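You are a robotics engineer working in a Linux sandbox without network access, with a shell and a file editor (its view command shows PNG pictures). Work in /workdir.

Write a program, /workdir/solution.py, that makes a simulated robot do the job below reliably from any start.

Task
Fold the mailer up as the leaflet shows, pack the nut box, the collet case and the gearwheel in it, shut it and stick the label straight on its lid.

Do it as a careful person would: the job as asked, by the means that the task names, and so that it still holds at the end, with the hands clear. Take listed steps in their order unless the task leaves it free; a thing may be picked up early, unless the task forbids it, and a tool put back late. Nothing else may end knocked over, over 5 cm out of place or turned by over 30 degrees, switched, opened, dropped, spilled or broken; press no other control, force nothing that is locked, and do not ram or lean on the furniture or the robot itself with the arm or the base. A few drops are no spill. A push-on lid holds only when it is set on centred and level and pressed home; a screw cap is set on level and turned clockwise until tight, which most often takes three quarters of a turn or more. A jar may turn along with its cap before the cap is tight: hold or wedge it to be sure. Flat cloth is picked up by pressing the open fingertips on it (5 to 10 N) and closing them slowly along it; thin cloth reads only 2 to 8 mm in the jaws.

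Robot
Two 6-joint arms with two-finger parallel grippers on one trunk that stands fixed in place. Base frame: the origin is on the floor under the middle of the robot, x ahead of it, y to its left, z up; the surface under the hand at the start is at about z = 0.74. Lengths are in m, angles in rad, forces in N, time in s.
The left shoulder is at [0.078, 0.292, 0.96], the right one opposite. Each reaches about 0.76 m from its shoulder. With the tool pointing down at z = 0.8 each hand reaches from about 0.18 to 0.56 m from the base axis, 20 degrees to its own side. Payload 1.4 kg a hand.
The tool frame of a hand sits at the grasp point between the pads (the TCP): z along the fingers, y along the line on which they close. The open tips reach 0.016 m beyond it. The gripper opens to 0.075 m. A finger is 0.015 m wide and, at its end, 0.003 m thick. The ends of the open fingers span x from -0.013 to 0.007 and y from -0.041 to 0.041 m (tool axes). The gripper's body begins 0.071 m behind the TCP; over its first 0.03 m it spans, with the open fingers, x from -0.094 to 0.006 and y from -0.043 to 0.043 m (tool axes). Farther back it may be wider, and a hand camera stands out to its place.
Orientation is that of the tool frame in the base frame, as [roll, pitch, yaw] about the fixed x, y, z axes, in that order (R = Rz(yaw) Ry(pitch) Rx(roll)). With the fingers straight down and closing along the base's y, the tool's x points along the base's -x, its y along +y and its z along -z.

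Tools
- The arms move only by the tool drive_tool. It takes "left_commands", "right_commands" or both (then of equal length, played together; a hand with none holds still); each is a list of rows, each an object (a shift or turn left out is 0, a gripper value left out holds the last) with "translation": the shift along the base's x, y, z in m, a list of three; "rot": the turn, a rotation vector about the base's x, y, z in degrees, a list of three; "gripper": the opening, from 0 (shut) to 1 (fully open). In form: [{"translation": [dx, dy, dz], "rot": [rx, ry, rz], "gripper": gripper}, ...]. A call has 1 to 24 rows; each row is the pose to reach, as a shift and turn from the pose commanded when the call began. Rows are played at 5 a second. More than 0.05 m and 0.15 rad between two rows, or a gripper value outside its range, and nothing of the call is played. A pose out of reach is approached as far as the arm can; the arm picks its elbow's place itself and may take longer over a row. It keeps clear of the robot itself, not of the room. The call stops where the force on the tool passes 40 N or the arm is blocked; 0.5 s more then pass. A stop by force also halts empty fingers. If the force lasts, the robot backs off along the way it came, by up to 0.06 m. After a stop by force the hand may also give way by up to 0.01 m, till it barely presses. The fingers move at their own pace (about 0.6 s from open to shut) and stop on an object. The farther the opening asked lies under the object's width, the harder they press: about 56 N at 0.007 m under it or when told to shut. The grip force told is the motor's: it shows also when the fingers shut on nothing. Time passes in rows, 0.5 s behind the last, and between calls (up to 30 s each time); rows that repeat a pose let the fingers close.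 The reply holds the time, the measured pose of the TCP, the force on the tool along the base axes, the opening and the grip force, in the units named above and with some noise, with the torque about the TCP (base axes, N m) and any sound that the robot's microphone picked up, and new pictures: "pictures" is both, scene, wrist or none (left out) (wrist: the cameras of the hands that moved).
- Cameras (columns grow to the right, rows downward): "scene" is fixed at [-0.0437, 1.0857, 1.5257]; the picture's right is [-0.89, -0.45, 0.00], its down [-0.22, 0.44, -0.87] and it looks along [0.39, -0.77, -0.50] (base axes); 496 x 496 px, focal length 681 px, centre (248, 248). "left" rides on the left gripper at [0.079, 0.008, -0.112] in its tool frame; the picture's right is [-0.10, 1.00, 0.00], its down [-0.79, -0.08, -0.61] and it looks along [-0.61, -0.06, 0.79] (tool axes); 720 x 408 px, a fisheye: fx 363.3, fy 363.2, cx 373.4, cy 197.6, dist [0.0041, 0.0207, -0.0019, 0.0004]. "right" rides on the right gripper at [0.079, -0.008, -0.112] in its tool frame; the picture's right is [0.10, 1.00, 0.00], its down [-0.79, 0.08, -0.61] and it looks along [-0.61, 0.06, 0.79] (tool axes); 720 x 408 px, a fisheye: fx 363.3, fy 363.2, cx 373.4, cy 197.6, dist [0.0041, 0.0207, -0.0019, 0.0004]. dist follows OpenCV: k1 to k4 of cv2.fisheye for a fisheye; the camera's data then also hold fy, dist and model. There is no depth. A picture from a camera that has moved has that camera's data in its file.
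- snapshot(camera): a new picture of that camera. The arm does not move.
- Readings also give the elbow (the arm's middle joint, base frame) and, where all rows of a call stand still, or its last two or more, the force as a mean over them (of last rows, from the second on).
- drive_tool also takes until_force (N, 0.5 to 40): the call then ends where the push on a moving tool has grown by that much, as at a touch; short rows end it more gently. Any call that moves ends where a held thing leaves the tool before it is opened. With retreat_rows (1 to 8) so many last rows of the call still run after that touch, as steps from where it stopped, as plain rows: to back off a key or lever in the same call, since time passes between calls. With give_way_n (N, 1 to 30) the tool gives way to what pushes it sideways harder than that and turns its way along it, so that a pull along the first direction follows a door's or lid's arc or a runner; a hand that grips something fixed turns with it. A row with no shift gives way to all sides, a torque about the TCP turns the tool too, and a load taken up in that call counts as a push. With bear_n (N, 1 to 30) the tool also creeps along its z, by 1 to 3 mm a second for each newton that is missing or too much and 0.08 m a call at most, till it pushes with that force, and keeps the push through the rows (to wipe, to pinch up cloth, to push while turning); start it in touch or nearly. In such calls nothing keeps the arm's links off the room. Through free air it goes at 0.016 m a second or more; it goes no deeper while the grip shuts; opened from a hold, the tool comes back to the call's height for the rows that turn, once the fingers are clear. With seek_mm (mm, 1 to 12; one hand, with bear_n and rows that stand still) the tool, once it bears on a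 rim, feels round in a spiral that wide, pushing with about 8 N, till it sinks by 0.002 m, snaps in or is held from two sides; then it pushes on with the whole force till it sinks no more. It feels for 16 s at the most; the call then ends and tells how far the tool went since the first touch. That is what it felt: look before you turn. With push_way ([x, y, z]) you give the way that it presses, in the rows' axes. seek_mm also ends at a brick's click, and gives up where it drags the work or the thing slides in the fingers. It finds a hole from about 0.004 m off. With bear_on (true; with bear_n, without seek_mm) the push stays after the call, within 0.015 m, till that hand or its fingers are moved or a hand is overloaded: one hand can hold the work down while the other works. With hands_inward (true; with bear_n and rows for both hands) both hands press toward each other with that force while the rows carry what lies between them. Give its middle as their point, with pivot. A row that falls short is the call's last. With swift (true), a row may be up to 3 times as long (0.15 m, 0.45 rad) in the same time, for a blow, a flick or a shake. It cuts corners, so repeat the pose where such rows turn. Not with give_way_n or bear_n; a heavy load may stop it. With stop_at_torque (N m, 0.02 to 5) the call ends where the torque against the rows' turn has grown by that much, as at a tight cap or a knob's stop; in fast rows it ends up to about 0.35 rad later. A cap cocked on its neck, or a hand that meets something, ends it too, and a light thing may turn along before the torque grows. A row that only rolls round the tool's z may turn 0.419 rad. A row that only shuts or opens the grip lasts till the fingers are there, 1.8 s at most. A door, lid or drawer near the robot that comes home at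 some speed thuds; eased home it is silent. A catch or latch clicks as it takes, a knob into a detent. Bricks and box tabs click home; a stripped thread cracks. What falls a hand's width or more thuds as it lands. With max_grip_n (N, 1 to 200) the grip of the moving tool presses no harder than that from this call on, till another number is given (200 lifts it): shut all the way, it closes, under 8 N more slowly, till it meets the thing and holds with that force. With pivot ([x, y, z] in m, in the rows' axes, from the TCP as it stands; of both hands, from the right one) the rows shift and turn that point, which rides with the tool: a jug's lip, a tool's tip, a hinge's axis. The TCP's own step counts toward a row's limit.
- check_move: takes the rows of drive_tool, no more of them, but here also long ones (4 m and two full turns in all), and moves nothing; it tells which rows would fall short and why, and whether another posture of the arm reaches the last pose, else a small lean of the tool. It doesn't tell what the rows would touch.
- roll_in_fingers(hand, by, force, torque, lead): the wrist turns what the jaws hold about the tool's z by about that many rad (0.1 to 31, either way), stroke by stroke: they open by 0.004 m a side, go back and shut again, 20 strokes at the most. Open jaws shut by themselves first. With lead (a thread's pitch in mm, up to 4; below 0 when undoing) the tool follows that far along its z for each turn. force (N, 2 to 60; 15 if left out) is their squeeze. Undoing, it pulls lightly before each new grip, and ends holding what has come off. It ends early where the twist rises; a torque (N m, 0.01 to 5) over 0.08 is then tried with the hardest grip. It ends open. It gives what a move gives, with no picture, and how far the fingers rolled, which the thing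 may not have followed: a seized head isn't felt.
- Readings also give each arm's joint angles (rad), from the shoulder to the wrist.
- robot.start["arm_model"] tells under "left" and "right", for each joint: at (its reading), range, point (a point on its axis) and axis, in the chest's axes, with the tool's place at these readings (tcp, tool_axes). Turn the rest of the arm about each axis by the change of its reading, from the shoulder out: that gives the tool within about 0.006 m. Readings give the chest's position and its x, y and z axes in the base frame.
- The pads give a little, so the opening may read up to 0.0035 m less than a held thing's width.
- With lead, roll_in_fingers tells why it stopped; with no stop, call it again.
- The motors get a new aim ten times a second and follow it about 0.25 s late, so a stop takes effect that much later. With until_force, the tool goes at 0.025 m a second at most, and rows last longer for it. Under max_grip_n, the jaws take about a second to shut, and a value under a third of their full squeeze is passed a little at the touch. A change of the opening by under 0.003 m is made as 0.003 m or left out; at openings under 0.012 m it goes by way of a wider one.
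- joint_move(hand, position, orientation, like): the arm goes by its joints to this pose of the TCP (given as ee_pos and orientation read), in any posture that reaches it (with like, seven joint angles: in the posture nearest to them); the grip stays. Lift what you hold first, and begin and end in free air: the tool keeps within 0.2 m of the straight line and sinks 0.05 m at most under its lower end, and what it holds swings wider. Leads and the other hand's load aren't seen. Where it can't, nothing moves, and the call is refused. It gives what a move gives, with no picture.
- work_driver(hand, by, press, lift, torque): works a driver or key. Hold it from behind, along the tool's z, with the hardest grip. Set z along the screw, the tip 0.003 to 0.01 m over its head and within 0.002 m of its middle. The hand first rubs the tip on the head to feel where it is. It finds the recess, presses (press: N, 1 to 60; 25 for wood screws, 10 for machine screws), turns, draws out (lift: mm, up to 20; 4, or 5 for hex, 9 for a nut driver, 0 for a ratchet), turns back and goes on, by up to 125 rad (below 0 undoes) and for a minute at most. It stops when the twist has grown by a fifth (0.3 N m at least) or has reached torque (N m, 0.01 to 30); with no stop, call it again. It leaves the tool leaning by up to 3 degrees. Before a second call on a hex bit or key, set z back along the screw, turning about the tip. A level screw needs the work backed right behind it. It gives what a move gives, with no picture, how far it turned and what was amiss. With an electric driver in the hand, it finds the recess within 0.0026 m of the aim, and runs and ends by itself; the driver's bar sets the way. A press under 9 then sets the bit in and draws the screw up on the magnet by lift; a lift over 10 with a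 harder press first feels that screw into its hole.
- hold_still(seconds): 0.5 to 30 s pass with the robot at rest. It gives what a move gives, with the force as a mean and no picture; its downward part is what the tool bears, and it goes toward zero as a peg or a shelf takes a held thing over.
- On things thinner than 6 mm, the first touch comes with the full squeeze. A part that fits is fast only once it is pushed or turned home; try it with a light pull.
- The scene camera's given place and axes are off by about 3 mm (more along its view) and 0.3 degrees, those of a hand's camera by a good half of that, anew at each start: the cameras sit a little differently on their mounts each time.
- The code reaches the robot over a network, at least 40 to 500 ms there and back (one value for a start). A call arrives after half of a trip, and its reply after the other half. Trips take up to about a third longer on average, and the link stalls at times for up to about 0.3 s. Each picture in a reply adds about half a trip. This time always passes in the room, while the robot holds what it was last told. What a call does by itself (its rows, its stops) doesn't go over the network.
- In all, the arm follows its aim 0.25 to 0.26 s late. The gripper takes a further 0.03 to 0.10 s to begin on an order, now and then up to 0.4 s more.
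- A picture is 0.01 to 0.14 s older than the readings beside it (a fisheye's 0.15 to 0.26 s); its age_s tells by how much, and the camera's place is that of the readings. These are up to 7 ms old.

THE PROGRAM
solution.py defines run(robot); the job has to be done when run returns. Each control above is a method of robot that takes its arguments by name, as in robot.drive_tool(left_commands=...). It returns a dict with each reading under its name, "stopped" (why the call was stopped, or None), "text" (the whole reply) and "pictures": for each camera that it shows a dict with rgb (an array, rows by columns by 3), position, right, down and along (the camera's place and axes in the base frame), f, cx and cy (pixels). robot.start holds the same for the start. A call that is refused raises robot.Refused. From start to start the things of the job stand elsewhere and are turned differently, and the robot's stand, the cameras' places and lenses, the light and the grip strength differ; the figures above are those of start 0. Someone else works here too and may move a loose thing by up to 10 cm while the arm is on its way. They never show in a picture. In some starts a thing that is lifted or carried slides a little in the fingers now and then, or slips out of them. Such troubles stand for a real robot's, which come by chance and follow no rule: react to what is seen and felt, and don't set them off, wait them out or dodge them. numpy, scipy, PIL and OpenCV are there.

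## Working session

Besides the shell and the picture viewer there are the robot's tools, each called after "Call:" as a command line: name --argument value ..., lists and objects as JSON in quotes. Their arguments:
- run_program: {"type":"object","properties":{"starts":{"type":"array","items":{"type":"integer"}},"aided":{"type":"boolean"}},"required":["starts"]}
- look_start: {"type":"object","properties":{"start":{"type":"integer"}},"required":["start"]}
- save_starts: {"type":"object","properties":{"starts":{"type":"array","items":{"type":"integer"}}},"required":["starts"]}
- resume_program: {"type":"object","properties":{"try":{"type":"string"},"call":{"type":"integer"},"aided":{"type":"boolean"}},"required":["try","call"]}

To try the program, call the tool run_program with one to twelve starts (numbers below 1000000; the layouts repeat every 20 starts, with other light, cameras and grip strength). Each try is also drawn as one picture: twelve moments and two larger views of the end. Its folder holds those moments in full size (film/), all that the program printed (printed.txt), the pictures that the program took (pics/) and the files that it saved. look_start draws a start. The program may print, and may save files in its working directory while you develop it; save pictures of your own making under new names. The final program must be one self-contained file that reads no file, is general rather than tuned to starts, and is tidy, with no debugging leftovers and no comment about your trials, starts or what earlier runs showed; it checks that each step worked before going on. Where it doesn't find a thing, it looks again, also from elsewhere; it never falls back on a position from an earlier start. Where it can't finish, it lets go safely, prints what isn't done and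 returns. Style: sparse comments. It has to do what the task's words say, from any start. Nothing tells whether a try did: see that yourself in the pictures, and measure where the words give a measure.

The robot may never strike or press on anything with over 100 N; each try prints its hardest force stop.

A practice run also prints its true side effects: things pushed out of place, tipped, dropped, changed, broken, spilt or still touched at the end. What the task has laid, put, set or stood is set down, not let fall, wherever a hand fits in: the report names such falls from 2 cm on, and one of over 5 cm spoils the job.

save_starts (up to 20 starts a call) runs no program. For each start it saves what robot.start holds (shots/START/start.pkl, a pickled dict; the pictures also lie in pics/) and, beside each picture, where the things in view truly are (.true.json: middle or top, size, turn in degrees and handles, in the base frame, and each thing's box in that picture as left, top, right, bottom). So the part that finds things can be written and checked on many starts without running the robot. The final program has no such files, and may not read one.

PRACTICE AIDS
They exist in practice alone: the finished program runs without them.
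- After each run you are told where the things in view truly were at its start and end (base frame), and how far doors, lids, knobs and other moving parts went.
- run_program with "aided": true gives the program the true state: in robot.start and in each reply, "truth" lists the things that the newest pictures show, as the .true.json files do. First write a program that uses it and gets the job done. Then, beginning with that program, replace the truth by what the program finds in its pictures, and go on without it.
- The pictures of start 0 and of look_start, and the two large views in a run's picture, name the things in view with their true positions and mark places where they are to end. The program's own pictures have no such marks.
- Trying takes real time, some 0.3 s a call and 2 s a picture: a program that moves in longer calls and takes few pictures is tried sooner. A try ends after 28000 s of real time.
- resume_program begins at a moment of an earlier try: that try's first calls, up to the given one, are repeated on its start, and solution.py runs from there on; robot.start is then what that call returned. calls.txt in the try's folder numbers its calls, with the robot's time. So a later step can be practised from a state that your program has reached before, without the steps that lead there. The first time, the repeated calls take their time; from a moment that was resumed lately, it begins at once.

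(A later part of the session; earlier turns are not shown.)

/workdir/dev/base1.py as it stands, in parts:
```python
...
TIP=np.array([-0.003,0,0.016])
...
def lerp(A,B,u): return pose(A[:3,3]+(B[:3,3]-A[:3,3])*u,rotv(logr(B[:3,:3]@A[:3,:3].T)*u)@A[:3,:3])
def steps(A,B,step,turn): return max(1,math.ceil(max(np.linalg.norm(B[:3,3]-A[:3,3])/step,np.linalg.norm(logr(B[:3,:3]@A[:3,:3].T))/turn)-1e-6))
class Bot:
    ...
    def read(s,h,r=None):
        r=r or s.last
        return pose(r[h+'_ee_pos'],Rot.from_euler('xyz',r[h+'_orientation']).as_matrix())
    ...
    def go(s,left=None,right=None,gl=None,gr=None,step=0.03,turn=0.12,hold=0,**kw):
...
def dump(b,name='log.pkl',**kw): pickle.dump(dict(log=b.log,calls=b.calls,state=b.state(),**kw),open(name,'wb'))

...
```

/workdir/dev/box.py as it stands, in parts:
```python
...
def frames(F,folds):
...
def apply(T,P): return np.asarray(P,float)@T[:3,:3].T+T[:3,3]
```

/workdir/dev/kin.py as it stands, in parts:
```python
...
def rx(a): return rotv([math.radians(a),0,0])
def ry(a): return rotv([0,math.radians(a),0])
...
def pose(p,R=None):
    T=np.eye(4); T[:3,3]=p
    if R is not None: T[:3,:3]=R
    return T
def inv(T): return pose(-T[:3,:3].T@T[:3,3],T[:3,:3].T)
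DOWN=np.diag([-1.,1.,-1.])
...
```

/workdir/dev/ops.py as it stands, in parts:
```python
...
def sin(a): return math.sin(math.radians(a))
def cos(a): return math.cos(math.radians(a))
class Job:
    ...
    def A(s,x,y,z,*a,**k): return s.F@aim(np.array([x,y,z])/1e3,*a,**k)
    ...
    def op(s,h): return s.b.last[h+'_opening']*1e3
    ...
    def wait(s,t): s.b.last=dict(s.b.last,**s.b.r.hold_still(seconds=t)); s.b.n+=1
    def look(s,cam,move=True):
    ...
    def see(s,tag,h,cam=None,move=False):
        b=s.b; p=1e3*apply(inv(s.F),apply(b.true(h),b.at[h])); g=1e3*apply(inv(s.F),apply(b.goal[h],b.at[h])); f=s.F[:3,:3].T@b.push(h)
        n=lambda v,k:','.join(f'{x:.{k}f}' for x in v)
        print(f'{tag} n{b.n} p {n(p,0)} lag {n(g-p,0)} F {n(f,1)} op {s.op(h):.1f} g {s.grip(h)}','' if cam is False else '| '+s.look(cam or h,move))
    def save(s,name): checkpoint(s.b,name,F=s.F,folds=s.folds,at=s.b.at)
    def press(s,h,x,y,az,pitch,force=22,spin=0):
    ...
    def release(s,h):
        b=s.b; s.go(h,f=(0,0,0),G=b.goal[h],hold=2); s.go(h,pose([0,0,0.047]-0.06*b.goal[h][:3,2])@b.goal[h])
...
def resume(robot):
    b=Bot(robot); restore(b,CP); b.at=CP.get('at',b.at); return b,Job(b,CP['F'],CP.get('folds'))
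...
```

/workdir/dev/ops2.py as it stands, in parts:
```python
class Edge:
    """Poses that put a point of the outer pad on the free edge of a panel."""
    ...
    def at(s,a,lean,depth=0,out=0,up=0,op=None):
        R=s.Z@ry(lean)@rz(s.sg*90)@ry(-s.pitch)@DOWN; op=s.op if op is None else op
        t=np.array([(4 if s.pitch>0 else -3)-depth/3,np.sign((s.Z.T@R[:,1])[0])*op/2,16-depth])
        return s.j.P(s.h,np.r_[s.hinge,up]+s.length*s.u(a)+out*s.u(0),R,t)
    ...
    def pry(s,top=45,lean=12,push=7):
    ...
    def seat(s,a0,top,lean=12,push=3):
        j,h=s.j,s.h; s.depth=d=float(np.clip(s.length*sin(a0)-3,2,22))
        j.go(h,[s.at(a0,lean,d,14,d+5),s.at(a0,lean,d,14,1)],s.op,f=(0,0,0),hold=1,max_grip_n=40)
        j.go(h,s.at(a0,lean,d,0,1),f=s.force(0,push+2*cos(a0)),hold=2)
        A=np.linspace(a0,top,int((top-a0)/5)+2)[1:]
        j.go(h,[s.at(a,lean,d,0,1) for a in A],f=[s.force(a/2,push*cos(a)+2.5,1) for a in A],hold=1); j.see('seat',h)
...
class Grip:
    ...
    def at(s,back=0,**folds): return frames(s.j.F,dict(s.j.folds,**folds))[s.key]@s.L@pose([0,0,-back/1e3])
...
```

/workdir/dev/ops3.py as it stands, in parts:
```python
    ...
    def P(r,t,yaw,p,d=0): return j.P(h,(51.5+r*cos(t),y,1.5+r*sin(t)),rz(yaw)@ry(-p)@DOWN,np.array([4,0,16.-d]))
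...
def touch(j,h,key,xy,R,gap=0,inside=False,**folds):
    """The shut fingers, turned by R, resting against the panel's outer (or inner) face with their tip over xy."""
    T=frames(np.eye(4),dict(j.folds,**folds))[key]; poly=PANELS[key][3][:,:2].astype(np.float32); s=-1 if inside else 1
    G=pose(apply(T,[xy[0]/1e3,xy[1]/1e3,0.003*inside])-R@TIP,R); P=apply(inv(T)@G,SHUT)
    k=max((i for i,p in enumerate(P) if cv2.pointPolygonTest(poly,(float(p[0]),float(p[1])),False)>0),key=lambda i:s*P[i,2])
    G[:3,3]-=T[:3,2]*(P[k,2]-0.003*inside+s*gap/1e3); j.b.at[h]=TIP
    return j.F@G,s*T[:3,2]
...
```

Call:
resume_program --try "052_start9" --call 122 --aided true

```text
start 9: the program ran to its end; ended at 284 s after 38 calls; force stops 0; side effects: spares box right side is still touched; picture: runs/055_start9/film.png
truly, at the start (base frame, m): mailer middle [0.38, -0.086, 0.741], turned -84.0 degrees; nut box middle [0.446, 0.284, 0.748], turned 22.0 degrees; mailer inside top [0.384, -0.085, 0.743], turned -84.0 degrees; collet case middle [0.367, 0.377, 0.748], turned -94.0 degrees; gearwheel middle [0.304, 0.219, 0.748], turned -131.0 degrees; label middle [0.56, -0.28, 0.806], turned -90.0 degrees; mailer left inner wall middle [0.36, 0.1, 0.741], turned to -0.0 degrees (shut 90.0, open 0.0); mailer front wall middle [0.296, -0.095, 0.741], turned to 0.0 degrees (shut 90.0, open 0.0); mailer left wall top middle [0.364, 0.065, 0.741], turned to -0.0 degrees (shut 90.0, open 0.0); mailer left front ear middle [0.287, 0.007, 0.741], turned to -0.0 degrees (shut 90.0, open 0.0); mailer left outer wall middle [0.367, 0.03, 0.741], turned to -0.0 degrees (shut 90.0, open 0.0); mailer right front ear middle [0.308, -0.197, 0.741], turned to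 -0.0 degrees (shut 90.0, open 0.0); mailer left back ear middle [0.451, 0.025, 0.741], turned to 0.0 degrees (shut 90.0, open 0.0); mailer right outer wall middle [0.392, -0.201, 0.741], turned to -0.0 degrees (shut 90.0, open 0.0); mailer back wall middle [0.463, -0.077, 0.741], turned to -0.0 degrees (shut 90.0, open 0.0); leaflet middle [0.634, 0.293, 0.873], turned -91.0 degrees
truly, at the end (base frame, m): mailer middle [0.353, -0.044, 0.742], turned -91.0 degrees; nut box middle [0.446, 0.284, 0.748], turned 22.0 degrees; mailer inside top [0.357, -0.045, 0.743], turned -91.0 degrees; collet case middle [0.367, 0.377, 0.748], turned -94.0 degrees; gearwheel middle [0.304, 0.219, 0.748], turned -131.0 degrees; label middle [0.56, -0.28, 0.806], turned -90.0 degrees; mailer right outer wall middle [0.351, -0.16, 0.741], turned to -0.0 degrees (shut 90.0, open 0.0); mailer right wall top middle [0.35, -0.196, 0.741], turned to 0.2 degrees (shut 90.0, open 0.0); mailer right inner wall middle [0.35, -0.221, 0.765], turned to 46.4 degrees (shut 90.0, open 0.0); mailer right front ear middle [0.288, -0.146, 0.77], turned to -0.1 degrees (shut 90.0, open 0.0); mailer right back ear middle [0.416, -0.148, 0.77], turned to -1.3 degrees (shut 90.0, open 0.0); mailer left front ear middle [0.312, 0.039, 0.779], turned to 81.9 degrees (shut 90.0, open 0.0); mailer left wall top middle [0.356, 0.107, 0.742], turned to -0.1 degrees (shut 90.0, open 0.0); mailer left inner wall middle [0.356, 0.142, 0.742], turned to 0.1 degrees (shut 90.0, open 0.0); mailer left outer wall middle [0.355, 0.072, 0.742], turned to 0.0 degrees (shut 90.0, open 0.0); mailer left back ear middle [0.398, 0.038, 0.779], turned to 82.6 degrees (shut 90.0, open 0.0)
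truly, parts that move: mailer left inner wall turns from 90 (shut) to 0 (open) degrees: -0 at the start, -0 to 0.1 on the way, 0.1 at the end; mailer front wall turns from 90 (shut) to 0 (open) degrees: 0 at the start, 0 to 87.2 on the way, 68.4 at the end; mailer left wall top turns from 90 (shut) to 0 (open) degrees: -0 at the start, -0.1 to -0 on the way, -0.1 at the end; mailer left front ear turns from 90 (shut) to 0 (open) degrees: -0 at the start, -0.2 to 138.9 on the way, 81.9 at the end; mailer left outer wall turns from 90 (shut) to 0 (open) degrees: -0 at the start, -0 to -0 on the way, 0 at the end; mailer right front ear turns from 90 (shut) to 0 (open) degrees: -0 at the start, -0.1 to -0 on the way, -0.1 at the end; mailer left back ear turns from 90 (shut) to 0 (open) degrees: 0 at the start, -1.4 to 140.2 on the way, 82.6 at the end; mailer right outer wall turns from 90 (shut) to 0 (open) degrees: -0 at the start, -0 to 1.2 on the way, -0 at the end
hold [0.1, 0.1, 18.2] n126 p -13,-117,4 lag 5,7,5 F 0.1,1.6,-19.1 op 0.0 g 24.5 
  TEXT 130 ['the left forearm leant on something, up to 6 N']
by n130 p 79,119,15 lag -4,-0,-5 F -0.3,-1.4,-1.6 op 0.0 g 29.0 | M [0.353, -0.044, 0.742] -1 0 innerR 46
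 30 n132 p 44,117,16 lag -4,1,-0 F -1.1,-0.1,0.2 op 0.0 g 28.8 | M [0.353, -0.044, 0.743] -1 1 beL 22 innerR 46
 60 n134 p 24,105,18 lag -1,1,1 F -1.1,0.5,1.1 op 0.0 g 28.8 | M [0.353, -0.044, 0.743] -1 1 beL 56 innerR 46
 90 n136 p 16,86,24 lag -0,0,-0 F 0.4,-1.5,-0.4 op 0.0 g 29.3 | M [0.353, -0.044, 0.742] -1 0 beL 87 innerR 46
 143 n138 p 32,51,28 lag -4,0,-6 F 2.4,-3.3,-2.8 op 0.0 g 29.0 | M [0.353, -0.044, 0.741] -1 0 back 66 beL 140 innerR 46
held n140 p 32,51,28 lag -4,0,-6 F 2.4,-3.1,-2.6 op 0.0 g 29.1 | M [0.353, -0.044, 0.741] -1 0 back 66 beL 140 innerR 46
rest n143 p 12,142,81 lag 0,1,1 F -0.4,1.2,1.3 op 0.0 g 28.8 | M [0.353, -0.044, 0.742] -1 0 beL 83 innerR 46
CHECKPOINT e 144
by n146 p -81,120,7 lag 3,-1,-1 F 0.9,-2.0,-3.0 op 0.0 g 29.4 | M [0.353, -0.044, 0.742] -1 0 beL 83 front 72 innerR 46
 30 n148 p -45,117,17 lag 4,1,-0 F 1.4,-1.0,-1.1 op 0.0 g 29.3 | M [0.353, -0.044, 0.742] -1 0 beL 83 front 86 feL 20 innerR 46
 60 n150 p -31,107,20 lag 6,0,1 F 1.5,-1.2,-0.5 op 0.0 g 29.1 | M [0.353, -0.044, 0.743] -1 1 beL 83 front 87 feL 48 innerR 46
 90 n152 p -22,87,27 lag 4,-1,0 F 0.5,-2.0,-1.1 op 0.0 g 29.0 | M [0.353, -0.044, 0.742] -1 0 beL 83 feL 83 innerR 46
 143 n154 p -34,52,25 lag 5,1,-0 F -0.2,-1.3,-1.3 op 0.0 g 29.2 | M [0.353, -0.044, 0.742] -1 0 back 66 beL 83 front 68 feL 139 innerR 46
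held n156 p -34,51,25 lag 5,1,-0 F -0.3,-1.2,-1.2 op 0.0 g 28.9 | M [0.353, -0.044, 0.741] -1 0 back 66 beL 83 front 68 feL 139 innerR 46
rest n159 p -29,143,85 lag 1,0,2 F -0.4,0.8,1.5 op 0.0 g 29.2 | M [0.353, -0.044, 0.742] -1 0 beL 83 feL 82 innerR 46
CHECKPOINT f 160
```

```bash
cd /workdir/dev; cat >> ops3.py <<'EOF'
def inner_up(j,h):
    sg=SIDE[h]; n='RL'[sg>0]
    e=Edge(j,h,(-33,sg*151.7),sg*90,66.4,10); e.pry(); e.seat(max(j.folds.get('inner'+n,0)+j.folds.get('top'+n,0),8),90,lean=5); j.wait(4)
    j.go(h,[e.at(a,5,e.depth,2) for a in(75,60,48)]+[e.at(45,5,0,8,30)],f=(0,0,0),ramp=1); j.see('inner',h,move=True)
def roll_over(j,h):
    sg=SIDE[h]; n='RL'[sg>0]; key='inner'+n; t0=j.folds[key]
    R=lambda roll,p:rx(-sg*roll)@ry(-p)@DOWN
    def W(o,t,roll,p,r=45,gap=0): return touch(j,h,key,(-8,sg*(155+r)),R(roll,p),gap,**{'outer'+n:o,'top'+n:max(0,t-60)/2,key:t-max(0,t-60)/2})
    G=W(0,t0,30,20,gap=8)[0]; j.go(h,[pose([0,sg*0.02,0.05])@G,G],0,f=(0,0,0),hold=1,max_grip_n=30); j.see('by',h)
    for K in([(0,t0+10,30,20),(10,70,30,22),(25,75,25,25)],[(45,75,15,28),(65,70,8,30)],[(80,65,0,32),(90,65,0,33)],[(90,80,0,33),(90,95,0,35)],[(90,115,0,35,42)]):
        j.go(h,[W(*k)[0] for k in K],f=[W(*k)[1]*1.2 for k in K],step=0.015,hold=1); j.see(f' {K[-1]}',h); print('     ',j.look('scene',False))
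    j.save('h')
    def S(u,z,op): return j.P(h,(0,sg*u,z),R(0,35),np.array([-3,-sg*op/2,16.]))
    p=apply(inv(j.F)@j.b.goal[h],TIP)*1e3; u,z=abs(p[1]),p[2]; O=np.linspace(0,70,8)
    j.go(h,[S(u,z,o) for o in O],O,f=(0,0,-1),hold=1); j.see('open',h)
    for K in([(42,38),(50,28)],[(58,22),(66,20)]):
        j.go(h,[S(*k,70) for k in K],f=(0,sg*1,-0.5),step=0.008,hold=1); j.see(f' {K[-1]}',h); print('     ',j.look('scene',False))
    O=np.linspace(70,10,10); j.go(h,[S(u,20,o) for u,o in zip(np.linspace(66,75,10),O)],O,f=(0,0,0),hold=2); j.see('shut',h)
    j.go(h,g=0,hold=6,max_grip_n=40); j.see('tight',h); print('     ',j.look('scene',False))
    j.go(h,g=30,hold=4); j.see('free',h); print('     ',j.look('scene',False))
EOF
cat > e14.py <<'EOF'
def run(robot):
    b,j=resume(robot); h='left'
    j.release('right'); j.press('right',-8,-55,90,38,20)
    inner_up(j,h); j.save('g')
    roll_over(j,h)
    j.save('i'); dump(b)
EOF
./mk ../runs/055_start9/cp_f.pkl e14.py
```

```text
(no output)
```

Call:
resume_program --try "055_start9" --call 160 --aided true

```text
start 9: the program ran to its end; ended at 346 s after 55 calls; force stops 0; side effects: spares box is still touched; picture: runs/056_start9/film.png
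truly, at the start (base frame, m): mailer middle [0.38, -0.086, 0.741], turned -84.0 degrees; nut box middle [0.446, 0.284, 0.748], turned 22.0 degrees; mailer inside top [0.384, -0.085, 0.743], turned -84.0 degrees; collet case middle [0.367, 0.377, 0.748], turned -94.0 degrees; gearwheel middle [0.304, 0.219, 0.748], turned -131.0 degrees; label middle [0.56, -0.28, 0.806], turned -90.0 degrees; mailer left inner wall middle [0.36, 0.1, 0.741], turned to -0.0 degrees (shut 90.0, open 0.0); mailer front wall middle [0.296, -0.095, 0.741], turned to 0.0 degrees (shut 90.0, open 0.0); mailer left wall top middle [0.364, 0.065, 0.741], turned to -0.0 degrees (shut 90.0, open 0.0); mailer left front ear middle [0.287, 0.007, 0.741], turned to -0.0 degrees (shut 90.0, open 0.0); mailer left outer wall middle [0.367, 0.03, 0.741], turned to -0.0 degrees (shut 90.0, open 0.0); mailer right front ear middle [0.308, -0.197, 0.741], turned to -0.0 degrees (shut 90.0, open 0.0); mailer left back ear middle [0.451, 0.025, 0.741], turned to 0.0 degrees (shut 90.0, open 0.0); mailer right outer wall middle [0.392, -0.201, 0.741], turned to -0.0 degrees (shut 90.0, open 0.0); mailer back wall middle [0.463, -0.077, 0.741], turned to -0.0 degrees (shut 90.0, open 0.0); leaflet middle [0.634, 0.293, 0.873], turned -91.0 degrees
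truly, at the end (base frame, m): mailer middle [0.353, -0.045, 0.741], turned -91.0 degrees; nut box middle [0.446, 0.284, 0.748], turned 22.0 degrees; mailer inside top [0.357, -0.045, 0.743], turned -91.0 degrees; collet case middle [0.367, 0.377, 0.748], turned -94.0 degrees; gearwheel middle [0.304, 0.219, 0.748], turned -131.0 degrees; label middle [0.56, -0.28, 0.806], turned -90.0 degrees; mailer left front ear middle [0.312, 0.039, 0.779], turned to 81.9 degrees (shut 90.0, open 0.0); mailer left outer wall middle [0.355, 0.071, 0.742], turned to 0.0 degrees (shut 90.0, open 0.0); mailer right outer wall middle [0.351, -0.161, 0.742], turned to 0.0 degrees (shut 90.0, open 0.0); mailer left back ear middle [0.398, 0.037, 0.779], turned to 82.6 degrees (shut 90.0, open 0.0); mailer right front ear middle [0.288, -0.146, 0.77], turned to -0.1 degrees (shut 90.0, open 0.0); mailer left wall top middle [0.356, 0.107, 0.742], turned to 4.3 degrees (shut 90.0, open 0.0); mailer right back ear middle [0.416, -0.148, 0.77], turned to -1.3 degrees (shut 90.0, open 0.0); mailer right wall top middle [0.35, -0.196, 0.742], turned to 0.2 degrees (shut 90.0, open 0.0); mailer front wall middle [0.29, -0.044, 0.771], turned to 68.4 degrees (shut 90.0, open 0.0); mailer left inner wall middle [0.356, 0.132, 0.766], turned to 43.9 degrees (shut 90.0, open 0.0)
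truly, parts that move: mailer left inner wall turns from 90 (shut) to 0 (open) degrees: -0 at the start, -0 to 79 on the way, 43.9 at the end; mailer front wall turns from 90 (shut) to 0 (open) degrees: 0 at the start, 0 to 87.2 on the way, 68.4 at the end; mailer left wall top turns from 90 (shut) to 0 (open) degrees: -0 at the start, -0.1 to 17.3 on the way, 4.3 at the end; mailer left front ear turns from 90 (shut) to 0 (open) degrees: -0 at the start, -0.2 to 138.9 on the way, 81.9 at the end; mailer left outer wall turns from 90 (shut) to 0 (open) degrees: -0 at the start, -0 to 12.7 on the way, 0 at the end; mailer right front ear turns from 90 (shut) to 0 (open) degrees: -0 at the start, -0.1 to -0 on the way, -0.1 at the end; mailer left back ear turns from 90 (shut) to 0 (open) degrees: 0 at the start, -1.4 to 140.2 on the way, 82.6 at the end; mailer right outer wall turns from 90 (shut) to 0 (open) degrees: -0 at the start, -0 to 1.2 on the way, 0 at the end
0 op 0.0 g 20.8 | M [0.353, -0.045, 0.741] -1 0 back 66 front 68 feL 82 innerL 44 innerR 46 topL 6
 (25, 75, 25, 25) n185 p -11,146,74 lag 3,-0,4 F -1.1,0.5,2.9 op 0.0 g 21.0 | M [0.353, -0.045, 0.741] -1 0 beL 83 front 68 feL 82 innerL 75 outerL 13 topL 14
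      M [0.353, -0.045, 0.741] -1 0 beL 83 front 68 feL 82 innerL 75 outerL 13 topL 14
 (65, 70, 8, 30) n188 p -10,80,102 lag 2,5,1 F -0.3,0.5,0.4 op 0.0 g 20.7 | M [0.353, -0.045, 0.741] -1 0 back 66 beL 83 front 68 feL 82 innerR 46
      M [0.353, -0.045, 0.741] -1 0 back 66 beL 83 front 68 feL 82 innerR 46
 (90, 65, 0, 33) n191 p -11,43,96 lag 3,2,2 F 0.3,0.2,-0.3 op 0.0 g 20.3 | M [0.353, -0.045, 0.741] -1 0 back 66 beL 83 front 68 feL 82 innerR 46
      M [0.353, -0.045, 0.741] -1 0 back 66 beL 83 front 68 feL 82 innerR 46
 (90, 95, 0, 35) n194 p -11,38,73 lag 3,-2,2 F 0.7,-0.1,-1.2 op 0.0 g 20.2 | M [0.353, -0.045, 0.741] -1 0 back 66 beL 83 front 68 feL 82 innerR 46
      M [0.353, -0.045, 0.741] -1 0 back 66 beL 83 front 68 feL 82 innerR 46
 (90, 115, 0, 35, 42) n197 p -13,45,57 lag 5,-6,4 F 0.7,-0.0,-0.8 op 0.0 g 20.5 | M [0.353, -0.045, 0.741] -1 0 back 66 beL 83 front 68 feL 82 innerR 46
      M [0.353, -0.045, 0.741] -1 0 back 66 beL 83 front 68 feL 82 innerR 46
CHECKPOINT h 199
open n200 p -4,43,55 lag 4,-4,6 F -0.4,-0.0,0.7 op 69.7 g 0.0 | M [0.353, -0.045, 0.741] -1 0 back 66 beL 83 front 68 feL 82 topL 4
 (50, 28) n202 p -3,58,24 lag 3,-8,4 F 0.4,0.0,-0.7 op 69.7 g 0.0 | M [0.353, -0.045, 0.741] -1 0 back 66 beL 83 front 68 feL 82 innerL 44 topL 4
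      M [0.353, -0.045, 0.741] -1 0 back 66 beL 83 front 68 feL 82 innerL 44 innerR 46 topL 4
 (66, 20) n205 p -4,75,14 lag 4,-9,6 F -0.2,0.1,0.7 op 69.7 g 0.0 | M [0.353, -0.045, 0.741] -1 0 back 66 beL 83 front 68 feL 82 innerL 44 innerR 46 topL 4
      M [0.353, -0.045, 0.741] -1 0 back 66 beL 83 front 68 feL 82 innerL 44 innerR 46 topL 4
shut n208 p 1,76,22 lag -1,-1,-2 F 0.5,-0.1,-1.0 op 9.4 g 0.1 | M [0.353, -0.045, 0.741] -1 0 back 66 beL 83 front 68 feL 86 innerL 44 topL 4
tight n210 p 1,76,22 lag -1,-1,-2 F 0.5,-0.2,-1.0 op 2.0 g 50.1 | M [0.353, -0.045, 0.741] -1 0 back 66 beL 83 front 68 feL 90 innerL 44 topL 4
      M [0.353, -0.045, 0.741] -1 0 back 66 beL 83 front 68 feL 90 innerL 44 topL 4
free n213 p 1,75,22 lag -1,-0,-2 F 0.5,-0.2,-1.0 op 29.9 g 0.0 | M [0.353, -0.045, 0.741] -1 0 back 66 beL 83 front 68 feL 82 innerL 44 topL 4
      M [0.353, -0.045, 0.741] -1 0 back 66 beL 83 front 68 feL 82 innerL 44 topL 4
CHECKPOINT i 215
```

```bash
cd /workdir/dev
python3 - <<'EOF'
s=open('ops3.py').read(); s=s[:s.index('def roll_over(')]
s+='''def side_folds(n,o,t):
    top=float(np.interp(t,[0,50,120,150,180],[0,4,25,50,90])); return {'outer'+n:o,'top'+n:top,'inner'+n:t-top}
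def outer_up(j,h):
    sg=SIDE[h]; n='RL'[sg>0]; key='inner'+n; t0=j.folds[key]+j.folds.get('top'+n,0)
    def W(o,t,d,back=0):
        T=frames(j.F,side_folds(n,o,t))[key]; z=np.array([sin(d),-sg*cos(d),0]); y=np.array([0,0,-sg*1.]); R=np.c_[np.cross(y,z),y,z]
        return T@pose(np.array([-0.012,sg*0.196,0.0015])-R@TIP,R)@pose([0,0,-back/1e3])
    j.b.at[h]=TIP; j.go(h,W(0,t0,28,40),30,f=(0,0,0),hold=1,max_grip_n=30); j.go(h,W(0,t0,28),hold=1); j.go(h,g=0,hold=5); j.see('take',h,False)
    K=[(0,t0+10),(5,70),(15,72),(30,65),(45,55),(60,43),(75,30),(88,20)]
    j.go(h,[W(o,t,28) for o,t in K],f=[(0,-sg*1.0*sin(o),1.0*cos(o)) for o,t in K],step=0.015,hold=1); j.see('up',h); j.wait(5)
    j.go(h,[W(75,28,28),W(60,35,28),W(52,38,28)],f=[(0,0,0)],step=0.02); j.go(h,g=30,hold=3); j.go(h,W(52,38,28,40),hold=1); j.see('rest',h)
def roll_over(j,h):
    sg=SIDE[h]; n='RL'[sg>0]; key='inner'+n; t0=j.folds[key]+j.folds.get('top'+n,0); o0=j.folds['outer'+n]
    R=lambda roll,p=33:rx(-sg*roll)@ry(-p)@DOWN
    W=lambda o,t,roll,gap=0:touch(j,h,key,(-5,sg*195),R(roll),gap,**side_folds(n,o,t))
    G=W(o0,t0,25,8)[0]; j.go(h,[pose([0,sg*0.01,0.04])@G,G],0,f=(0,0,0),hold=1,max_grip_n=30)
    K=[(o0+3,t0+10,25),(o0+8,65,20),(o0+12,85,15),(o0+12,105,10),(o0+12,168-o0-2,5)]
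    j.go(h,[W(*k)[0] for k in K],f=[W(*k)[1]*0.7 for k in K],step=0.015,hold=1); j.see('over',h); o,t=K[-1][:2]
    j.save('h')
    def S(o,t,roll=None,op=None):
        T=frames(np.eye(4),side_folds(n,o,t)); A=apply(T[key],[0,sg*0.197,0])*1e3; B=apply(T['outer'+n],[0,sg*0.131,0])*1e3; B[2]=min(B[2],A[2])
        if roll is None: roll=math.degrees(math.atan2(A[2]-B[2],abs(B[1]-A[1])))
        if op is None: op=np.linalg.norm(A-B)
        return j.P(h,A+[0,0,3*abs(cos(o+t))],R(roll),np.array([-3,-sg*op/2,16.])),op
    def do(K,tag,**kw):
        G=[S(*k) for k in K]; P=[];O=[]; A,a=j.b.goal[h],j.op(h)
        for B,c in G:
            m=max(steps(A,B,0.006,0.1),int(abs(c-a)/8)+1); P+=[lerp(A,B,i/m) for i in range(1,m+1)]; O+=list(np.linspace(a,c,m+1)[1:]); A,a=B,c
        j.go(h,P,O,hold=2,**kw); j.see(tag,h)
    do([(o,t,5,70),(o,t,37,70)],'open',f=(0,0,-0.7))
    do([(o,t),(75,105),(90,92)],'carry',f=(0,-sg*1.2,-0.5))
    do([(90,110),(90,130)],'down',f=(0,-sg*0.7,-1))
    do([(90,150),(90,165)],'down',f=(0,0,-0.5))
    do([(90,180)],'shut',f=(0,0,0))
    j.go(h,g=0,hold=6,max_grip_n=40); j.see('tight',h); print('     ',j.look('scene',False))
    j.go(h,g=30,hold=4); j.see('free',h); print('     ',j.look('scene',False))
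'''
open('ops3.py','w').write(s)
EOF
cat > e14.py <<'EOF'
def run(robot):
    b,j=resume(robot); h='left'
    outer_up(j,h); j.save('g2')
    roll_over(j,h)
    j.save('i'); dump(b)
EOF
grep CHECK ../runs/056_start9/printed.txt; head -8 ../runs/056_start9/printed.txt | cut -c1-200; ./mk ../runs/056_start9/cp_g.pkl e14.py
```

```text
CHECKPOINT g 182
CHECKPOINT h 199
CHECKPOINT i 215
hold [0.1, 0.8, 20.4] n165 p -14,-62,4 lag 6,7,5 F -0.1,1.5,-19.2 op 0.0 g 24.4 
contact n169 p -34,214,1 lag 1,4,-1 F 0.9,-6.1,-6.5 op 40.5 g 2.4 
top n170 p -34,199,44 lag 1,-0,3 F 0.5,-6.0,-1.3 op 40.6 g 2.7 | M [0.353, -0.045, 0.741] -1 0 back 66 front 68 feL 82 innerL 26 topL 16
rest n174 p -32,226,28 lag -1,1,-2 F 0.2,-0.3,-2.0 op 39.9 g 0.0 | M [0.353, -0.045, 0.741] -1 0 back 66 front 68 innerL 10 innerR 46 topL 2
seat n178 p -29,147,69 lag -4,4,-2 F -0.3,-1.7,-1.2 op 40.1 g 0.8 | M [0.353, -0.045, 0.741] -1 0 beL 83 front 68 feL 82 innerL 79 outerL 5 topL 17
inner n181 p -34,207,76 lag 1,-0,1 F 0.0,-0.1,0.3 op 39.9 g 0.0 | M [0.353, -0.045, 0.741] -1 0 back 66 front 68 feL 82 innerL 44 innerR 46 topL 6
CHECKPOINT g 182
by n183 p -8,203,17 lag 0,1,-1 F 0.2,-0.5,-1.0 op 0.0 g 20.8 | M [0.353, -0.045, 0.741] -1 0 back 66 front 68 feL 82 innerL 44 innerR 46 topL 6
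```

Call:
resume_program --try "056_start9" --call 182 --aided true

```text
start 9: the program ran to its end; ended at 363 s after 29 calls; force stops 0; side effects: spares box is still touched; spares box left front ear is still touched; picture: runs/057_start9/film.png
truly, at the start (base frame, m): mailer middle [0.38, -0.086, 0.741], turned -84.0 degrees; nut box middle [0.446, 0.284, 0.748], turned 22.0 degrees; mailer inside top [0.384, -0.085, 0.743], turned -84.0 degrees; collet case middle [0.367, 0.377, 0.748], turned -94.0 degrees; gearwheel middle [0.304, 0.219, 0.748], turned -131.0 degrees; label middle [0.56, -0.28, 0.806], turned -90.0 degrees; mailer left inner wall middle [0.36, 0.1, 0.741], turned to -0.0 degrees (shut 90.0, open 0.0); mailer front wall middle [0.296, -0.095, 0.741], turned to 0.0 degrees (shut 90.0, open 0.0); mailer left wall top middle [0.364, 0.065, 0.741], turned to -0.0 degrees (shut 90.0, open 0.0); mailer left front ear middle [0.287, 0.007, 0.741], turned to -0.0 degrees (shut 90.0, open 0.0); mailer left outer wall middle [0.367, 0.03, 0.741], turned to -0.0 degrees (shut 90.0, open 0.0); mailer right front ear middle [0.308, -0.197, 0.741], turned to -0.0 degrees (shut 90.0, open 0.0); mailer left back ear middle [0.451, 0.025, 0.741], turned to 0.0 degrees (shut 90.0, open 0.0); mailer right outer wall middle [0.392, -0.201, 0.741], turned to -0.0 degrees (shut 90.0, open 0.0); mailer back wall middle [0.463, -0.077, 0.741], turned to -0.0 degrees (shut 90.0, open 0.0); leaflet middle [0.634, 0.293, 0.873], turned -91.0 degrees
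truly, at the end (base frame, m): mailer middle [0.353, -0.045, 0.741], turned -91.0 degrees; nut box middle [0.446, 0.284, 0.748], turned 22.0 degrees; mailer inside top [0.357, -0.045, 0.743], turned -91.0 degrees; collet case middle [0.367, 0.377, 0.748], turned -94.0 degrees; gearwheel middle [0.304, 0.219, 0.748], turned -131.0 degrees; label middle [0.56, -0.28, 0.806], turned -90.0 degrees; mailer left outer wall middle [0.354, 0.066, 0.76], turned to 34.4 degrees (shut 90.0, open 0.0); mailer left front ear middle [0.311, 0.044, 0.778], turned to 70.0 degrees (shut 90.0, open 0.0); mailer left back ear middle [0.398, 0.038, 0.779], turned to 82.6 degrees (shut 90.0, open 0.0); mailer right outer wall middle [0.351, -0.161, 0.741], turned to 0.0 degrees (shut 90.0, open 0.0); mailer right front ear middle [0.288, -0.146, 0.77], turned to -0.1 degrees (shut 90.0, open 0.0); mailer left wall top middle [0.355, 0.095, 0.78], turned to 4.3 degrees (shut 90.0, open 0.0); mailer left inner wall middle [0.355, 0.106, 0.813], turned to 36.6 degrees (shut 90.0, open 0.0); mailer right back ear middle [0.416, -0.148, 0.77], turned to -1.3 degrees (shut 90.0, open 0.0); mailer right wall top middle [0.351, -0.196, 0.742], turned to 0.2 degrees (shut 90.0, open 0.0); mailer front wall middle [0.289, -0.044, 0.771], turned to 67.9 degrees (shut 90.0, open 0.0)
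truly, parts that move: mailer left inner wall turns from 90 (shut) to 0 (open) degrees: -0 at the start, -0 to 79 on the way, 36.6 at the end; mailer front wall turns from 90 (shut) to 0 (open) degrees: 0 at the start, 0 to 68.4 on the way, 67.9 at the end; mailer left wall top turns from 90 (shut) to 0 (open) degrees: -0 at the start, -0.1 to 17.3 on the way, 4.3 at the end; mailer left front ear turns from 90 (shut) to 0 (open) degrees: -0 at the start, -0 to 86 on the way, 70 at the end; mailer left outer wall turns from 90 (shut) to 0 (open) degrees: -0 at the start, -0 to 82.1 on the way, 34.4 at the end; mailer right front ear turns from 90 (shut) to 0 (open) degrees: -0 at the start, -0.1 to -0 on the way, -0.1 at the end; mailer left back ear turns from 90 (shut) to 0 (open) degrees: 0 at the start, 0 to 82.6 on the way, 82.6 at the end; mailer right outer wall turns from 90 (shut) to 0 (open) degrees: -0 at the start, -0 to -0 on the way, 0 at the end
take n185 p -12,181,34 lag -0,0,-1 F 0.1,-0.3,-0.6 op 2.4 g 30.3 
up n186 p -10,79,115 lag -2,-6,-3 F -0.3,-1.8,-0.9 op 2.4 g 30.3 | M [0.353, -0.045, 0.741] -1 0 back 66 front 68 feL 86 innerL 24 outerL 82 topL 4
rest n191 p -30,128,133 lag -1,-1,2 F -0.6,0.3,1.5 op 30.4 g 0.0 | M [0.353, -0.045, 0.741] -1 0 back 66 front 68 feL 82 innerL 37 innerR 46 topL 4
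CHECKPOINT g2 192
over n194 p -5,38,79 lag -0,-1,0 F 0.1,0.2,-0.4 op 0.0 g 1.6 | M [0.353, -0.045, 0.741] -1 0 beL 83 front 68 feL 82 innerL 37 outerL 45 topL 4
CHECKPOINT h 195
open n196 p -2,36,77 lag 2,-1,2 F 0.7,-1.3,-1.1 op 70.0 g 0.1 | M [0.353, -0.045, 0.741] -1 0 beL 83 front 68 feL 82 innerL 37 outerL 28 topL 4
carry n198 p -1,35,80 lag 1,4,-4 F 0.8,-1.1,-1.5 op 50.0 g 0.0 | M [0.353, -0.045, 0.741] -1 0 beL 83 front 68 feL 82 innerL 37 outerL 34 topL 4
down n200 p -1,44,49 lag 1,3,-0 F 0.5,-0.2,-1.0 op 38.1 g 0.0 | M [0.353, -0.045, 0.741] -1 0 beL 83 front 68 feL 82 innerL 37 outerL 34 topL 4
down n202 p 4,62,35 lag -4,3,-5 F 0.6,-0.1,-2.7 op 20.2 g 0.1 | M [0.353, -0.045, 0.741] -1 0 beL 83 front 68 feL 78 innerL 37 outerL 34 topL 4
shut n204 p 7,71,31 lag -7,4,-7 F 0.1,-0.1,-2.0 op 10.4 g 0.0 | M [0.353, -0.045, 0.741] -1 0 beL 83 front 68 feL 76 innerL 37 outerL 34 topL 4
tight n206 p 6,72,31 lag -6,3,-6 F 0.3,-0.4,-2.2 op 0.0 g 28.2 | M [0.353, -0.045, 0.741] -1 0 beL 83 front 68 feL 78 innerL 37 outerL 34 topL 4
      M [0.353, -0.045, 0.741] -1 0 back 66 beL 83 front 68 feL 78 innerL 37 innerR 46 outerL 34 topL 4
free n209 p 5,73,29 lag -5,2,-5 F 0.0,-0.2,-1.4 op 29.9 g 0.1 | M [0.353, -0.045, 0.741] -1 0 back 66 beL 83 front 68 feL 70 innerL 37 innerR 46 outerL 34 topL 4
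      M [0.353, -0.045, 0.741] -1 0 back 66 beL 83 front 68 feL 70 innerL 37 innerR 46 outerL 34 topL 4
CHECKPOINT i 211
```

```bash
cd /workdir/dev; cat > e14.py <<'EOF'
def run(robot):
    b,j=resume(robot); h='left'; j.folds['outerL']=45
    roll_over(j,h)
    j.save('i'); dump(b)
EOF
./mk ../runs/057_start9/cp_g2.pkl e14.py
```

```text
(no output)
```

Call:
resume_program --try "057_start9" --call 192 --aided true

```text
start 9: the program ran to its end; ended at 364 s after 19 calls; force stops 0; side effects: spares box is still touched; spares box left inner is still touched; picture: runs/058_start9/film.png
truly, at the start (base frame, m): mailer middle [0.38, -0.086, 0.741], turned -84.0 degrees; nut box middle [0.446, 0.284, 0.748], turned 22.0 degrees; mailer inside top [0.384, -0.085, 0.743], turned -84.0 degrees; collet case middle [0.367, 0.377, 0.748], turned -94.0 degrees; gearwheel middle [0.304, 0.219, 0.748], turned -131.0 degrees; label middle [0.56, -0.28, 0.806], turned -90.0 degrees; mailer left inner wall middle [0.36, 0.1, 0.741], turned to -0.0 degrees (shut 90.0, open 0.0); mailer front wall middle [0.296, -0.095, 0.741], turned to 0.0 degrees (shut 90.0, open 0.0); mailer left wall top middle [0.364, 0.065, 0.741], turned to -0.0 degrees (shut 90.0, open 0.0); mailer left front ear middle [0.287, 0.007, 0.741], turned to -0.0 degrees (shut 90.0, open 0.0); mailer left outer wall middle [0.367, 0.03, 0.741], turned to -0.0 degrees (shut 90.0, open 0.0); mailer right front ear middle [0.308, -0.197, 0.741], turned to -0.0 degrees (shut 90.0, open 0.0); mailer left back ear middle [0.451, 0.025, 0.741], turned to 0.0 degrees (shut 90.0, open 0.0); mailer right outer wall middle [0.392, -0.201, 0.741], turned to -0.0 degrees (shut 90.0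, open 0.0); mailer back wall middle [0.463, -0.077, 0.741], turned to -0.0 degrees (shut 90.0, open 0.0); leaflet middle [0.634, 0.293, 0.873], turned -91.0 degrees
truly, at the end (base frame, m): mailer middle [0.353, -0.045, 0.741], turned -91.0 degrees; nut box middle [0.446, 0.284, 0.748], turned 22.0 degrees; mailer inside top [0.357, -0.045, 0.743], turned -91.0 degrees; collet case middle [0.367, 0.377, 0.748], turned -94.0 degrees; gearwheel middle [0.304, 0.219, 0.748], turned -131.0 degrees; label middle [0.56, -0.28, 0.806], turned -90.0 degrees; mailer left inner wall middle [0.354, 0.023, 0.782], turned to 113.4 degrees (shut 90.0, open 0.0); mailer left outer wall middle [0.354, 0.039, 0.774], turned to 89.3 degrees (shut 90.0, open 0.0); mailer left wall top middle [0.354, 0.037, 0.809], turned to 46.0 degrees (shut 90.0, open 0.0); mailer left front ear middle [0.312, 0.036, 0.779], turned to 89.2 degrees (shut 90.0, open 0.0); mailer left back ear middle [0.397, 0.035, 0.779], turned to 89.2 degrees (shut 90.0, open 0.0); mailer right outer wall middle [0.351, -0.161, 0.742], turned to 0.0 degrees (shut 90.0, open 0.0); mailer right front ear middle [0.288, -0.146, 0.77], turned to -0.1 degrees (shut 90.0, open 0.0); mailer right back ear middle [0.416, -0.148, 0.77], turned to -1.3 degrees (shut 90.0, open 0.0); mailer right wall top middle [0.351, -0.196, 0.742], turned to 0.2 degrees (shut 90.0, open 0.0); mailer front wall middle [0.289, -0.044, 0.771], turned to 67.9 degrees (shut 90.0, open 0.0)
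truly, parts that move: mailer left inner wall turns from 90 (shut) to 0 (open) degrees: -0 at the start, -0 to 127.3 on the way, 113.4 at the end; mailer front wall turns from 90 (shut) to 0 (open) degrees: 0 at the start, 0 to 68.9 on the way, 67.9 at the end; mailer left wall top turns from 90 (shut) to 0 (open) degrees: -0 at the start, -0 to 58 on the way, 46 at the end; mailer left front ear turns from 90 (shut) to 0 (open) degrees: -0 at the start, -0 to 97.3 on the way, 89.2 at the end; mailer left outer wall turns from 90 (shut) to 0 (open) degrees: -0 at the start, -0 to 93 on the way, 89.3 at the end; mailer right front ear turns from 90 (shut) to 0 (open) degrees: -0 at the start, -0.1 to -0 on the way, -0.1 at the end; mailer left back ear turns from 90 (shut) to 0 (open) degrees: 0 at the start, 0 to 96.8 on the way, 89.2 at the end; mailer right outer wall turns from 90 (shut) to 0 (open) degrees: -0 at the start, -0 to -0 on the way, 0 at the end
over n194 p -5,78,76 lag -0,1,-6 F 2.3,-0.6,-4.6 op 0.0 g 2.0 | M [0.353, -0.045, 0.741] -1 0 back 66 beL 84 front 68 feL 84 innerL 97 outerL 79 topL 16
CHECKPOINT h 195
open n196 p 3,73,77 lag -3,4,-8 F 0.9,-1.0,-2.9 op 70.4 g 0.2 | M [0.353, -0.045, 0.741] -1 0 beL 83 front 69 feL 69 innerL 102 outerL 49 topL 14
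carry n198 p 1,41,77 lag -1,-2,-0 F 0.8,-2.5,-1.7 op 50.3 g 0.9 | M [0.353, -0.045, 0.741] -1 0 back 66 beL 90 front 68 feL 90 innerL 84 outerL 90 topL 10
down n200 p 2,45,53 lag -2,1,-4 F 0.6,-0.8,-2.6 op 37.1 g 0.9 | M [0.353, -0.045, 0.741] -1 0 back 66 beL 97 front 68 feL 97 innerL 114 outerL 93 topL 14
down n202 p 4,66,44 lag -4,-1,-14 F 4.1,-2.5,-9.7 op 20.9 g 4.7 | M [0.353, -0.045, 0.741] -1 0 back 66 beL 90 front 68 feL 90 innerL 127 outerL 90 topL 30
shut n204 p 4,75,40 lag -4,0,-15 F 4.5,-2.3,-10.0 op 12.4 g 15.7 | M [0.353, -0.045, 0.741] -1 0 back 66 beL 90 front 68 feL 90 innerL 124 outerL 90 topL 49
tight n206 p 4,76,39 lag -4,-1,-14 F 4.1,-2.3,-9.4 op 8.2 g 39.3 | M [0.353, -0.045, 0.741] -1 0 beL 90 front 68 feL 90 innerL 122 outerL 90 topL 58
      M [0.353, -0.045, 0.741] -1 0 beL 90 front 68 feL 90 innerL 122 outerL 90 topL 58
free n209 p 5,75,40 lag -5,0,-16 F 4.1,-2.3,-9.7 op 30.3 g 0.5 | M [0.353, -0.045, 0.741] -1 0 beL 89 front 68 feL 89 innerL 113 outerL 89 topL 46
      M [0.353, -0.045, 0.741] -1 0 beL 89 front 68 feL 89 innerL 113 outerL 89 topL 46
CHECKPOINT i 211
```

```bash
cd /workdir/runs; grep -E "fw 1[345][0-9]|front 1[345][0-9]" */printed.txt | sed 's/ rot \[[^]]*\]//; s/  */ /g; s/\[ /[/g; s/printed.txt//' | cut -c1-260 | head -30; for r in 026 027; do echo $r; sed 's/ rot \[[^]]*\]//; s/  */ /g; s/\[ /[/g' ${r}_start9/printed.txt | cut -c1-220 | tail -14; done
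```

```text
018_start9/:-7 16 n=92 tip [-27.3 -54.9 25. ] lag [19.4 4.6 -9.3] F [2.9 -0.4 -7.1] op 0.0 g 38.6 | M [0.367, -0.084, 0.741] -81.0 0 | rfe -1 | fw 134 | lfe -1
018_start9/:-7 10 n=94 tip [-27.9 -55.1 23.4] lag [19.9 4.8 -13.7] F [3.3 -0.6 -9.9] op 0.0 g 38.7 | M [0.367, -0.084, 0.741] -81.0 0 | rfe -2 | fw 136 | lfe -2
018_start9/:-7 5 n=96 tip [-29. -55.9 19.9] lag [20.9 5.5 -15.3] F [3.6 -0.6 -11.1] op 0.0 g 38.3 | M [0.367, -0.084, 0.741] -81.0 0 | rfe -6 | fw 138 | lfe -6
018_start9/:-7 0 n=98 tip [-30.4 -56.3 18. ] lag [22.2 5.9 -18.4] F [4. -0.7 -13.2] op 0.0 g 38.6 | M [0.367, -0.084, 0.741] -81.0 0 | rfe -8 | fw 139 | lfe -8
018_start9/:-7 10 n=100 tip [-30.5 -56.2 18.7] lag [22.3 5.8 -9.1] F [3.4 -0.3 -7.4] op 0.0 g 38.0 | M [0.367, -0.084, 0.741] -81.0 0 | rfe -8 | fw 138 | lfe -8
018_start9/:-10 26 n=102 tip [-33.1 -56.7 21.6] lag [21.8 6.3 4. ] F [2.7 0.4 0.7] op 0.0 g 38.5 | M [0.367, -0.084, 0.741] -81.0 0 | rfe -1 | fw 132 | lfe -1
027_start9/:140 f 4.6 n=50 tip [21.3 -42.2 37.8] lag [-0.8 2.2 -2.7] F [3.3 0.8 -5.5] op 67.3 g 1.2 | M [0.38, -0.086, 0.741] -84.0 0 | lfe -6 | fw 138 | rfe -6
027_start9/:150 f 8.0 n=57 tip [25.4 -41.9 33.2] lag [0.1 1.9 -5.3] F [4.7 1.3 -10.6] op 67.3 g 0.9 | M [0.38, -0.086, 0.741] -84.0 0 | lfe -20 | fw 144 | rfe -20
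027_start9/:160 f 8.0 n=64 tip [44. -41.6 29.5] lag [-14.1 1.6 -9.4] F [2.4 1.5 -10.7] op 67.2 g 0.5 | M [0.38, -0.086, 0.741] -83.0 0 | lfe -68 | fw 158 | rfe -68
028_start9/:f 3.5 5 n=38 tip [13.7 -42.2 38.9] lag [1.9 2.1 1.1] F [2.6 0.4 -2.1] op 67.2 g 1.2 | M [0.38, -0.086, 0.741] -84.0 0 | fw 131
028_start9/:f 3.1 10 n=43 tip [19.7 -41.6 41.1] lag [-3.9 1.6 -1.1] F [2.2 0.3 -2.4] op 67.2 g 0.8 | M [0.38, -0.086, 0.741] -84.0 0 | lfe -1 | fw 135 | rfe -1
028_start9/:f 2.8 15 n=48 tip [19. -42.8 40.9] lag [-3.3 2.7 -0.8] F [1.9 0.5 -2.2] op 67.2 g 0.5 | M [0.38, -0.086, 0.741] -84.0 0 | lfe -1 | fw 135 | rfe -1
028_start9/:f 2.5 30 n=53 tip [18.1 -42.3 40.6] lag [-2.3 2.2 -0.5] F [1.6 0.3 -1.7] op 67.2 g 0.6 | M [0.38, -0.086, 0.741] -84.0 0 | lfe -1 | fw 134 | rfe -1
026
edge n=36 tip [-75.4 -41.7 8.1] lag [-5.6 1.7 -1.7] F [5.1 0.3 -0.1] op 67.3 g 2.8 | M [0.379, -0.086, 0.741] -84.0 0 | fw 15
carry n=38 tip [-69.3 -41.9 23.8] lag [-4.5 1.9 1.6] F [4.4 -0.7 2.4] op 67.3 g 2.2 | M [0.38, -0.086, 0.741] -84.0 0 | fw 30
carry n=40 tip [-58.5 -42.8 38. ] lag [-2.7 2.8 3.2] F [3.6 -0.6 2.6] op 67.2 g 1.6 | M [0.38, -0.086, 0.741] -83.0 0 | fw 45
carry n=42 tip [-41.7 -42.7 50.7] lag [-2.5 2.7 1.6] F [2.5 -0.2 0.8] op 67.2 g 1.3 | M [0.38, -0.086, 0.741] -83.0 0 | fw 64
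carry n=44 tip [-36.5 -43.3 52.3] lag [4.9 3.4 4.2] F [2.2 -0.4 1.5] op 67.2 g 1.4 | M [0.38, -0.086, 0.741] -83.0 0 | fw 69
90 n=46 tip [-35. -44.4 43.1] lag [20. 4.4 4.6] F [2.4 0.2 -1.3] op 67.2 g 0.7 | M [0.38, -0.086, 0.741] -83.0 0 | fw 71
125 n=48 tip [-16.2 -45.2 33.1] lag [22.9 5.1 6.7] F [3.2 0.1 -1.2] op 67.2 g 1.4 | M [0.38, -0.086, 0.741] -83.0 0 | fw 88
140 n=50 tip [-15.3 -44.8 25.1] lag [30.3 4.6 6.8] F [3.9 0.3 -2.1] op 67.2 g 2.0 | M [0.38, -0.086, 0.741] -83.0 0 | fw 89
145 n=52 tip [-14.9 -45. 22.1] lag [32.3 4.9 6.7] F [4.1 0.3 -2.4] op 67.2 g 2.2 | M [0.38, -0.086, 0.741] -83.0 0 | fw 89
150 n=54 tip [-14.5 -45.2 18. ] lag [33.9 5.1 7.5] F [4.3 0.3 -2.3] op 67.2 g 1.7 | M [0.38, -0.086, 0.741] -83.0 0 | fw 90
155 n=56 tip [-14.5 -45.1 15.5] lag [35.6 5. 6.5] F [4.6 0.4 -3.3] op 67.3 g 1.7 | M [0.38, -0.086, 0.741] -83.0 0 | fw 90
rest n=58 tip [-56. -43.3 104.8] lag [0.5 3.3 1.5] F [-0.1 0. 0.7] op 67.0 g 0.1 | M [0.382, -0.087, 0.741] -83.0 0 | fw 50
rest n=62 tip [13.9 44.2 90.4] lag [1. 0.8 2.6] F [-0.2 1.1 1.3] op 0.0 g 8.1 | M [0.382, -0.087, 0.741] -83.0 0 | fw 50
CHECKPOINT b 62
027
carry n=35 tip [-23.7 -41.9 56.7] lag [-7.1 1.9 -2.2] F [2.8 0.1 0.3] op 67.3 g 1.4 | M [0.38, -0.086, 0.741] -84.0 0 | fw 82
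120 f 3.3 n=37 tip [5. -42.2 46. ] lag [2.2 2.2 0.2] F [2.8 0.2 -2. ] op 67.3 g 1.3 | M [0.38, -0.086, 0.741] -84.0 0 | fw 117
rest n=39 tip [-48.9 -42.8 38.6] lag [-1.2 2.8 2.6] F [-0.3 -0.3 1.9] op 67.2 g 0.0 | M [0.38, -0.086, 0.741] -84.0 0 | fw 59
120 f 3.2 n=41 tip [7.7 -42.5 46.1] lag [-0.5 2.4 0.1] F [2.7 0.4 -1.7] op 67.3 g 0.8 | M [0.38, -0.086, 0.741] -84.0 0 | fw 120
waited n=43 tip [7.7 -42.5 46.1] lag [-0.5 2.4 0.1] F [2.7 0.4 -1.7] op 67.3 g 0.8 | M [0.38, -0.086, 0.741] -84.0 0 | fw 120
rest n=45 tip [-51.1 -42.7 39.4] lag [0.9 2.7 1.8] F [0.1 0. 0.6] op 67.2 g 0.1 | M [0.38, -0.086, 0.741] -84.0 0 | fw 71
140 f 4.6 n=50 tip [21.3 -42.2 37.8] lag [-0.8 2.2 -2.7] F [3.3 0.8 -5.5] op 67.3 g 1.2 | M [0.38, -0.086, 0.741] -84.0 0 | lfe -6 | fw 138 | rfe -6
rest n=52 tip [-51.4 -42.2 40.2] lag [1.3 2.1 1. ] F [0.1 0.2 0.1] op 67.2 g 0.1 | M [0.38, -0.086, 0.741] -84.0 0 | rfe -1 | fw 80 | lfe -1
150 f 8.0 n=57 tip [25.4 -41.9 33.2] lag [0.1 1.9 -5.3] F [4.7 1.3 -10.6] op 67.3 g 0.9 | M [0.38, -0.086, 0.741] -84.0 0 | lfe -20 | fw 144 | rfe -20
rest n=59 tip [-48.6 -42.8 40. ] lag [-1.5 2.8 1.2] F [-0. 0.2 0.4] op 67.2 g 0.0 | M [0.38, -0.086, 0.741] -84.0 0 | rfe -6 | fw 84 | lfe -6
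160 f 8.0 n=64 tip [44. -41.6 29.5] lag [-14.1 1.6 -9.4] F [2.4 1.5 -10.7] op 67.2 g 0.5 | M [0.38, -0.086, 0.741] -83.0 0 | lfe -68 | fw 158 | rfe -68
rest n=66 tip [-51.1 -42.2 37.8] lag [1. 2.2 3.4] F [-0.2 -0.5 2.5] op 67.2 g 0.0 | M [0.38, -0.086, 0.741] -83.0 0 | rfe -34 | fw 92 | lfe -34
rest n=70 tip [15. 46.6 90.1] lag [0. -1.6 2.9] F [-0.2 0.6 0.8] op 0.0 g 7.8 | M [0.38, -0.086, 0.742] -83.0 0 | rfe -34 | fw 92 | lfe -34
CHECKPOINT b 70
```

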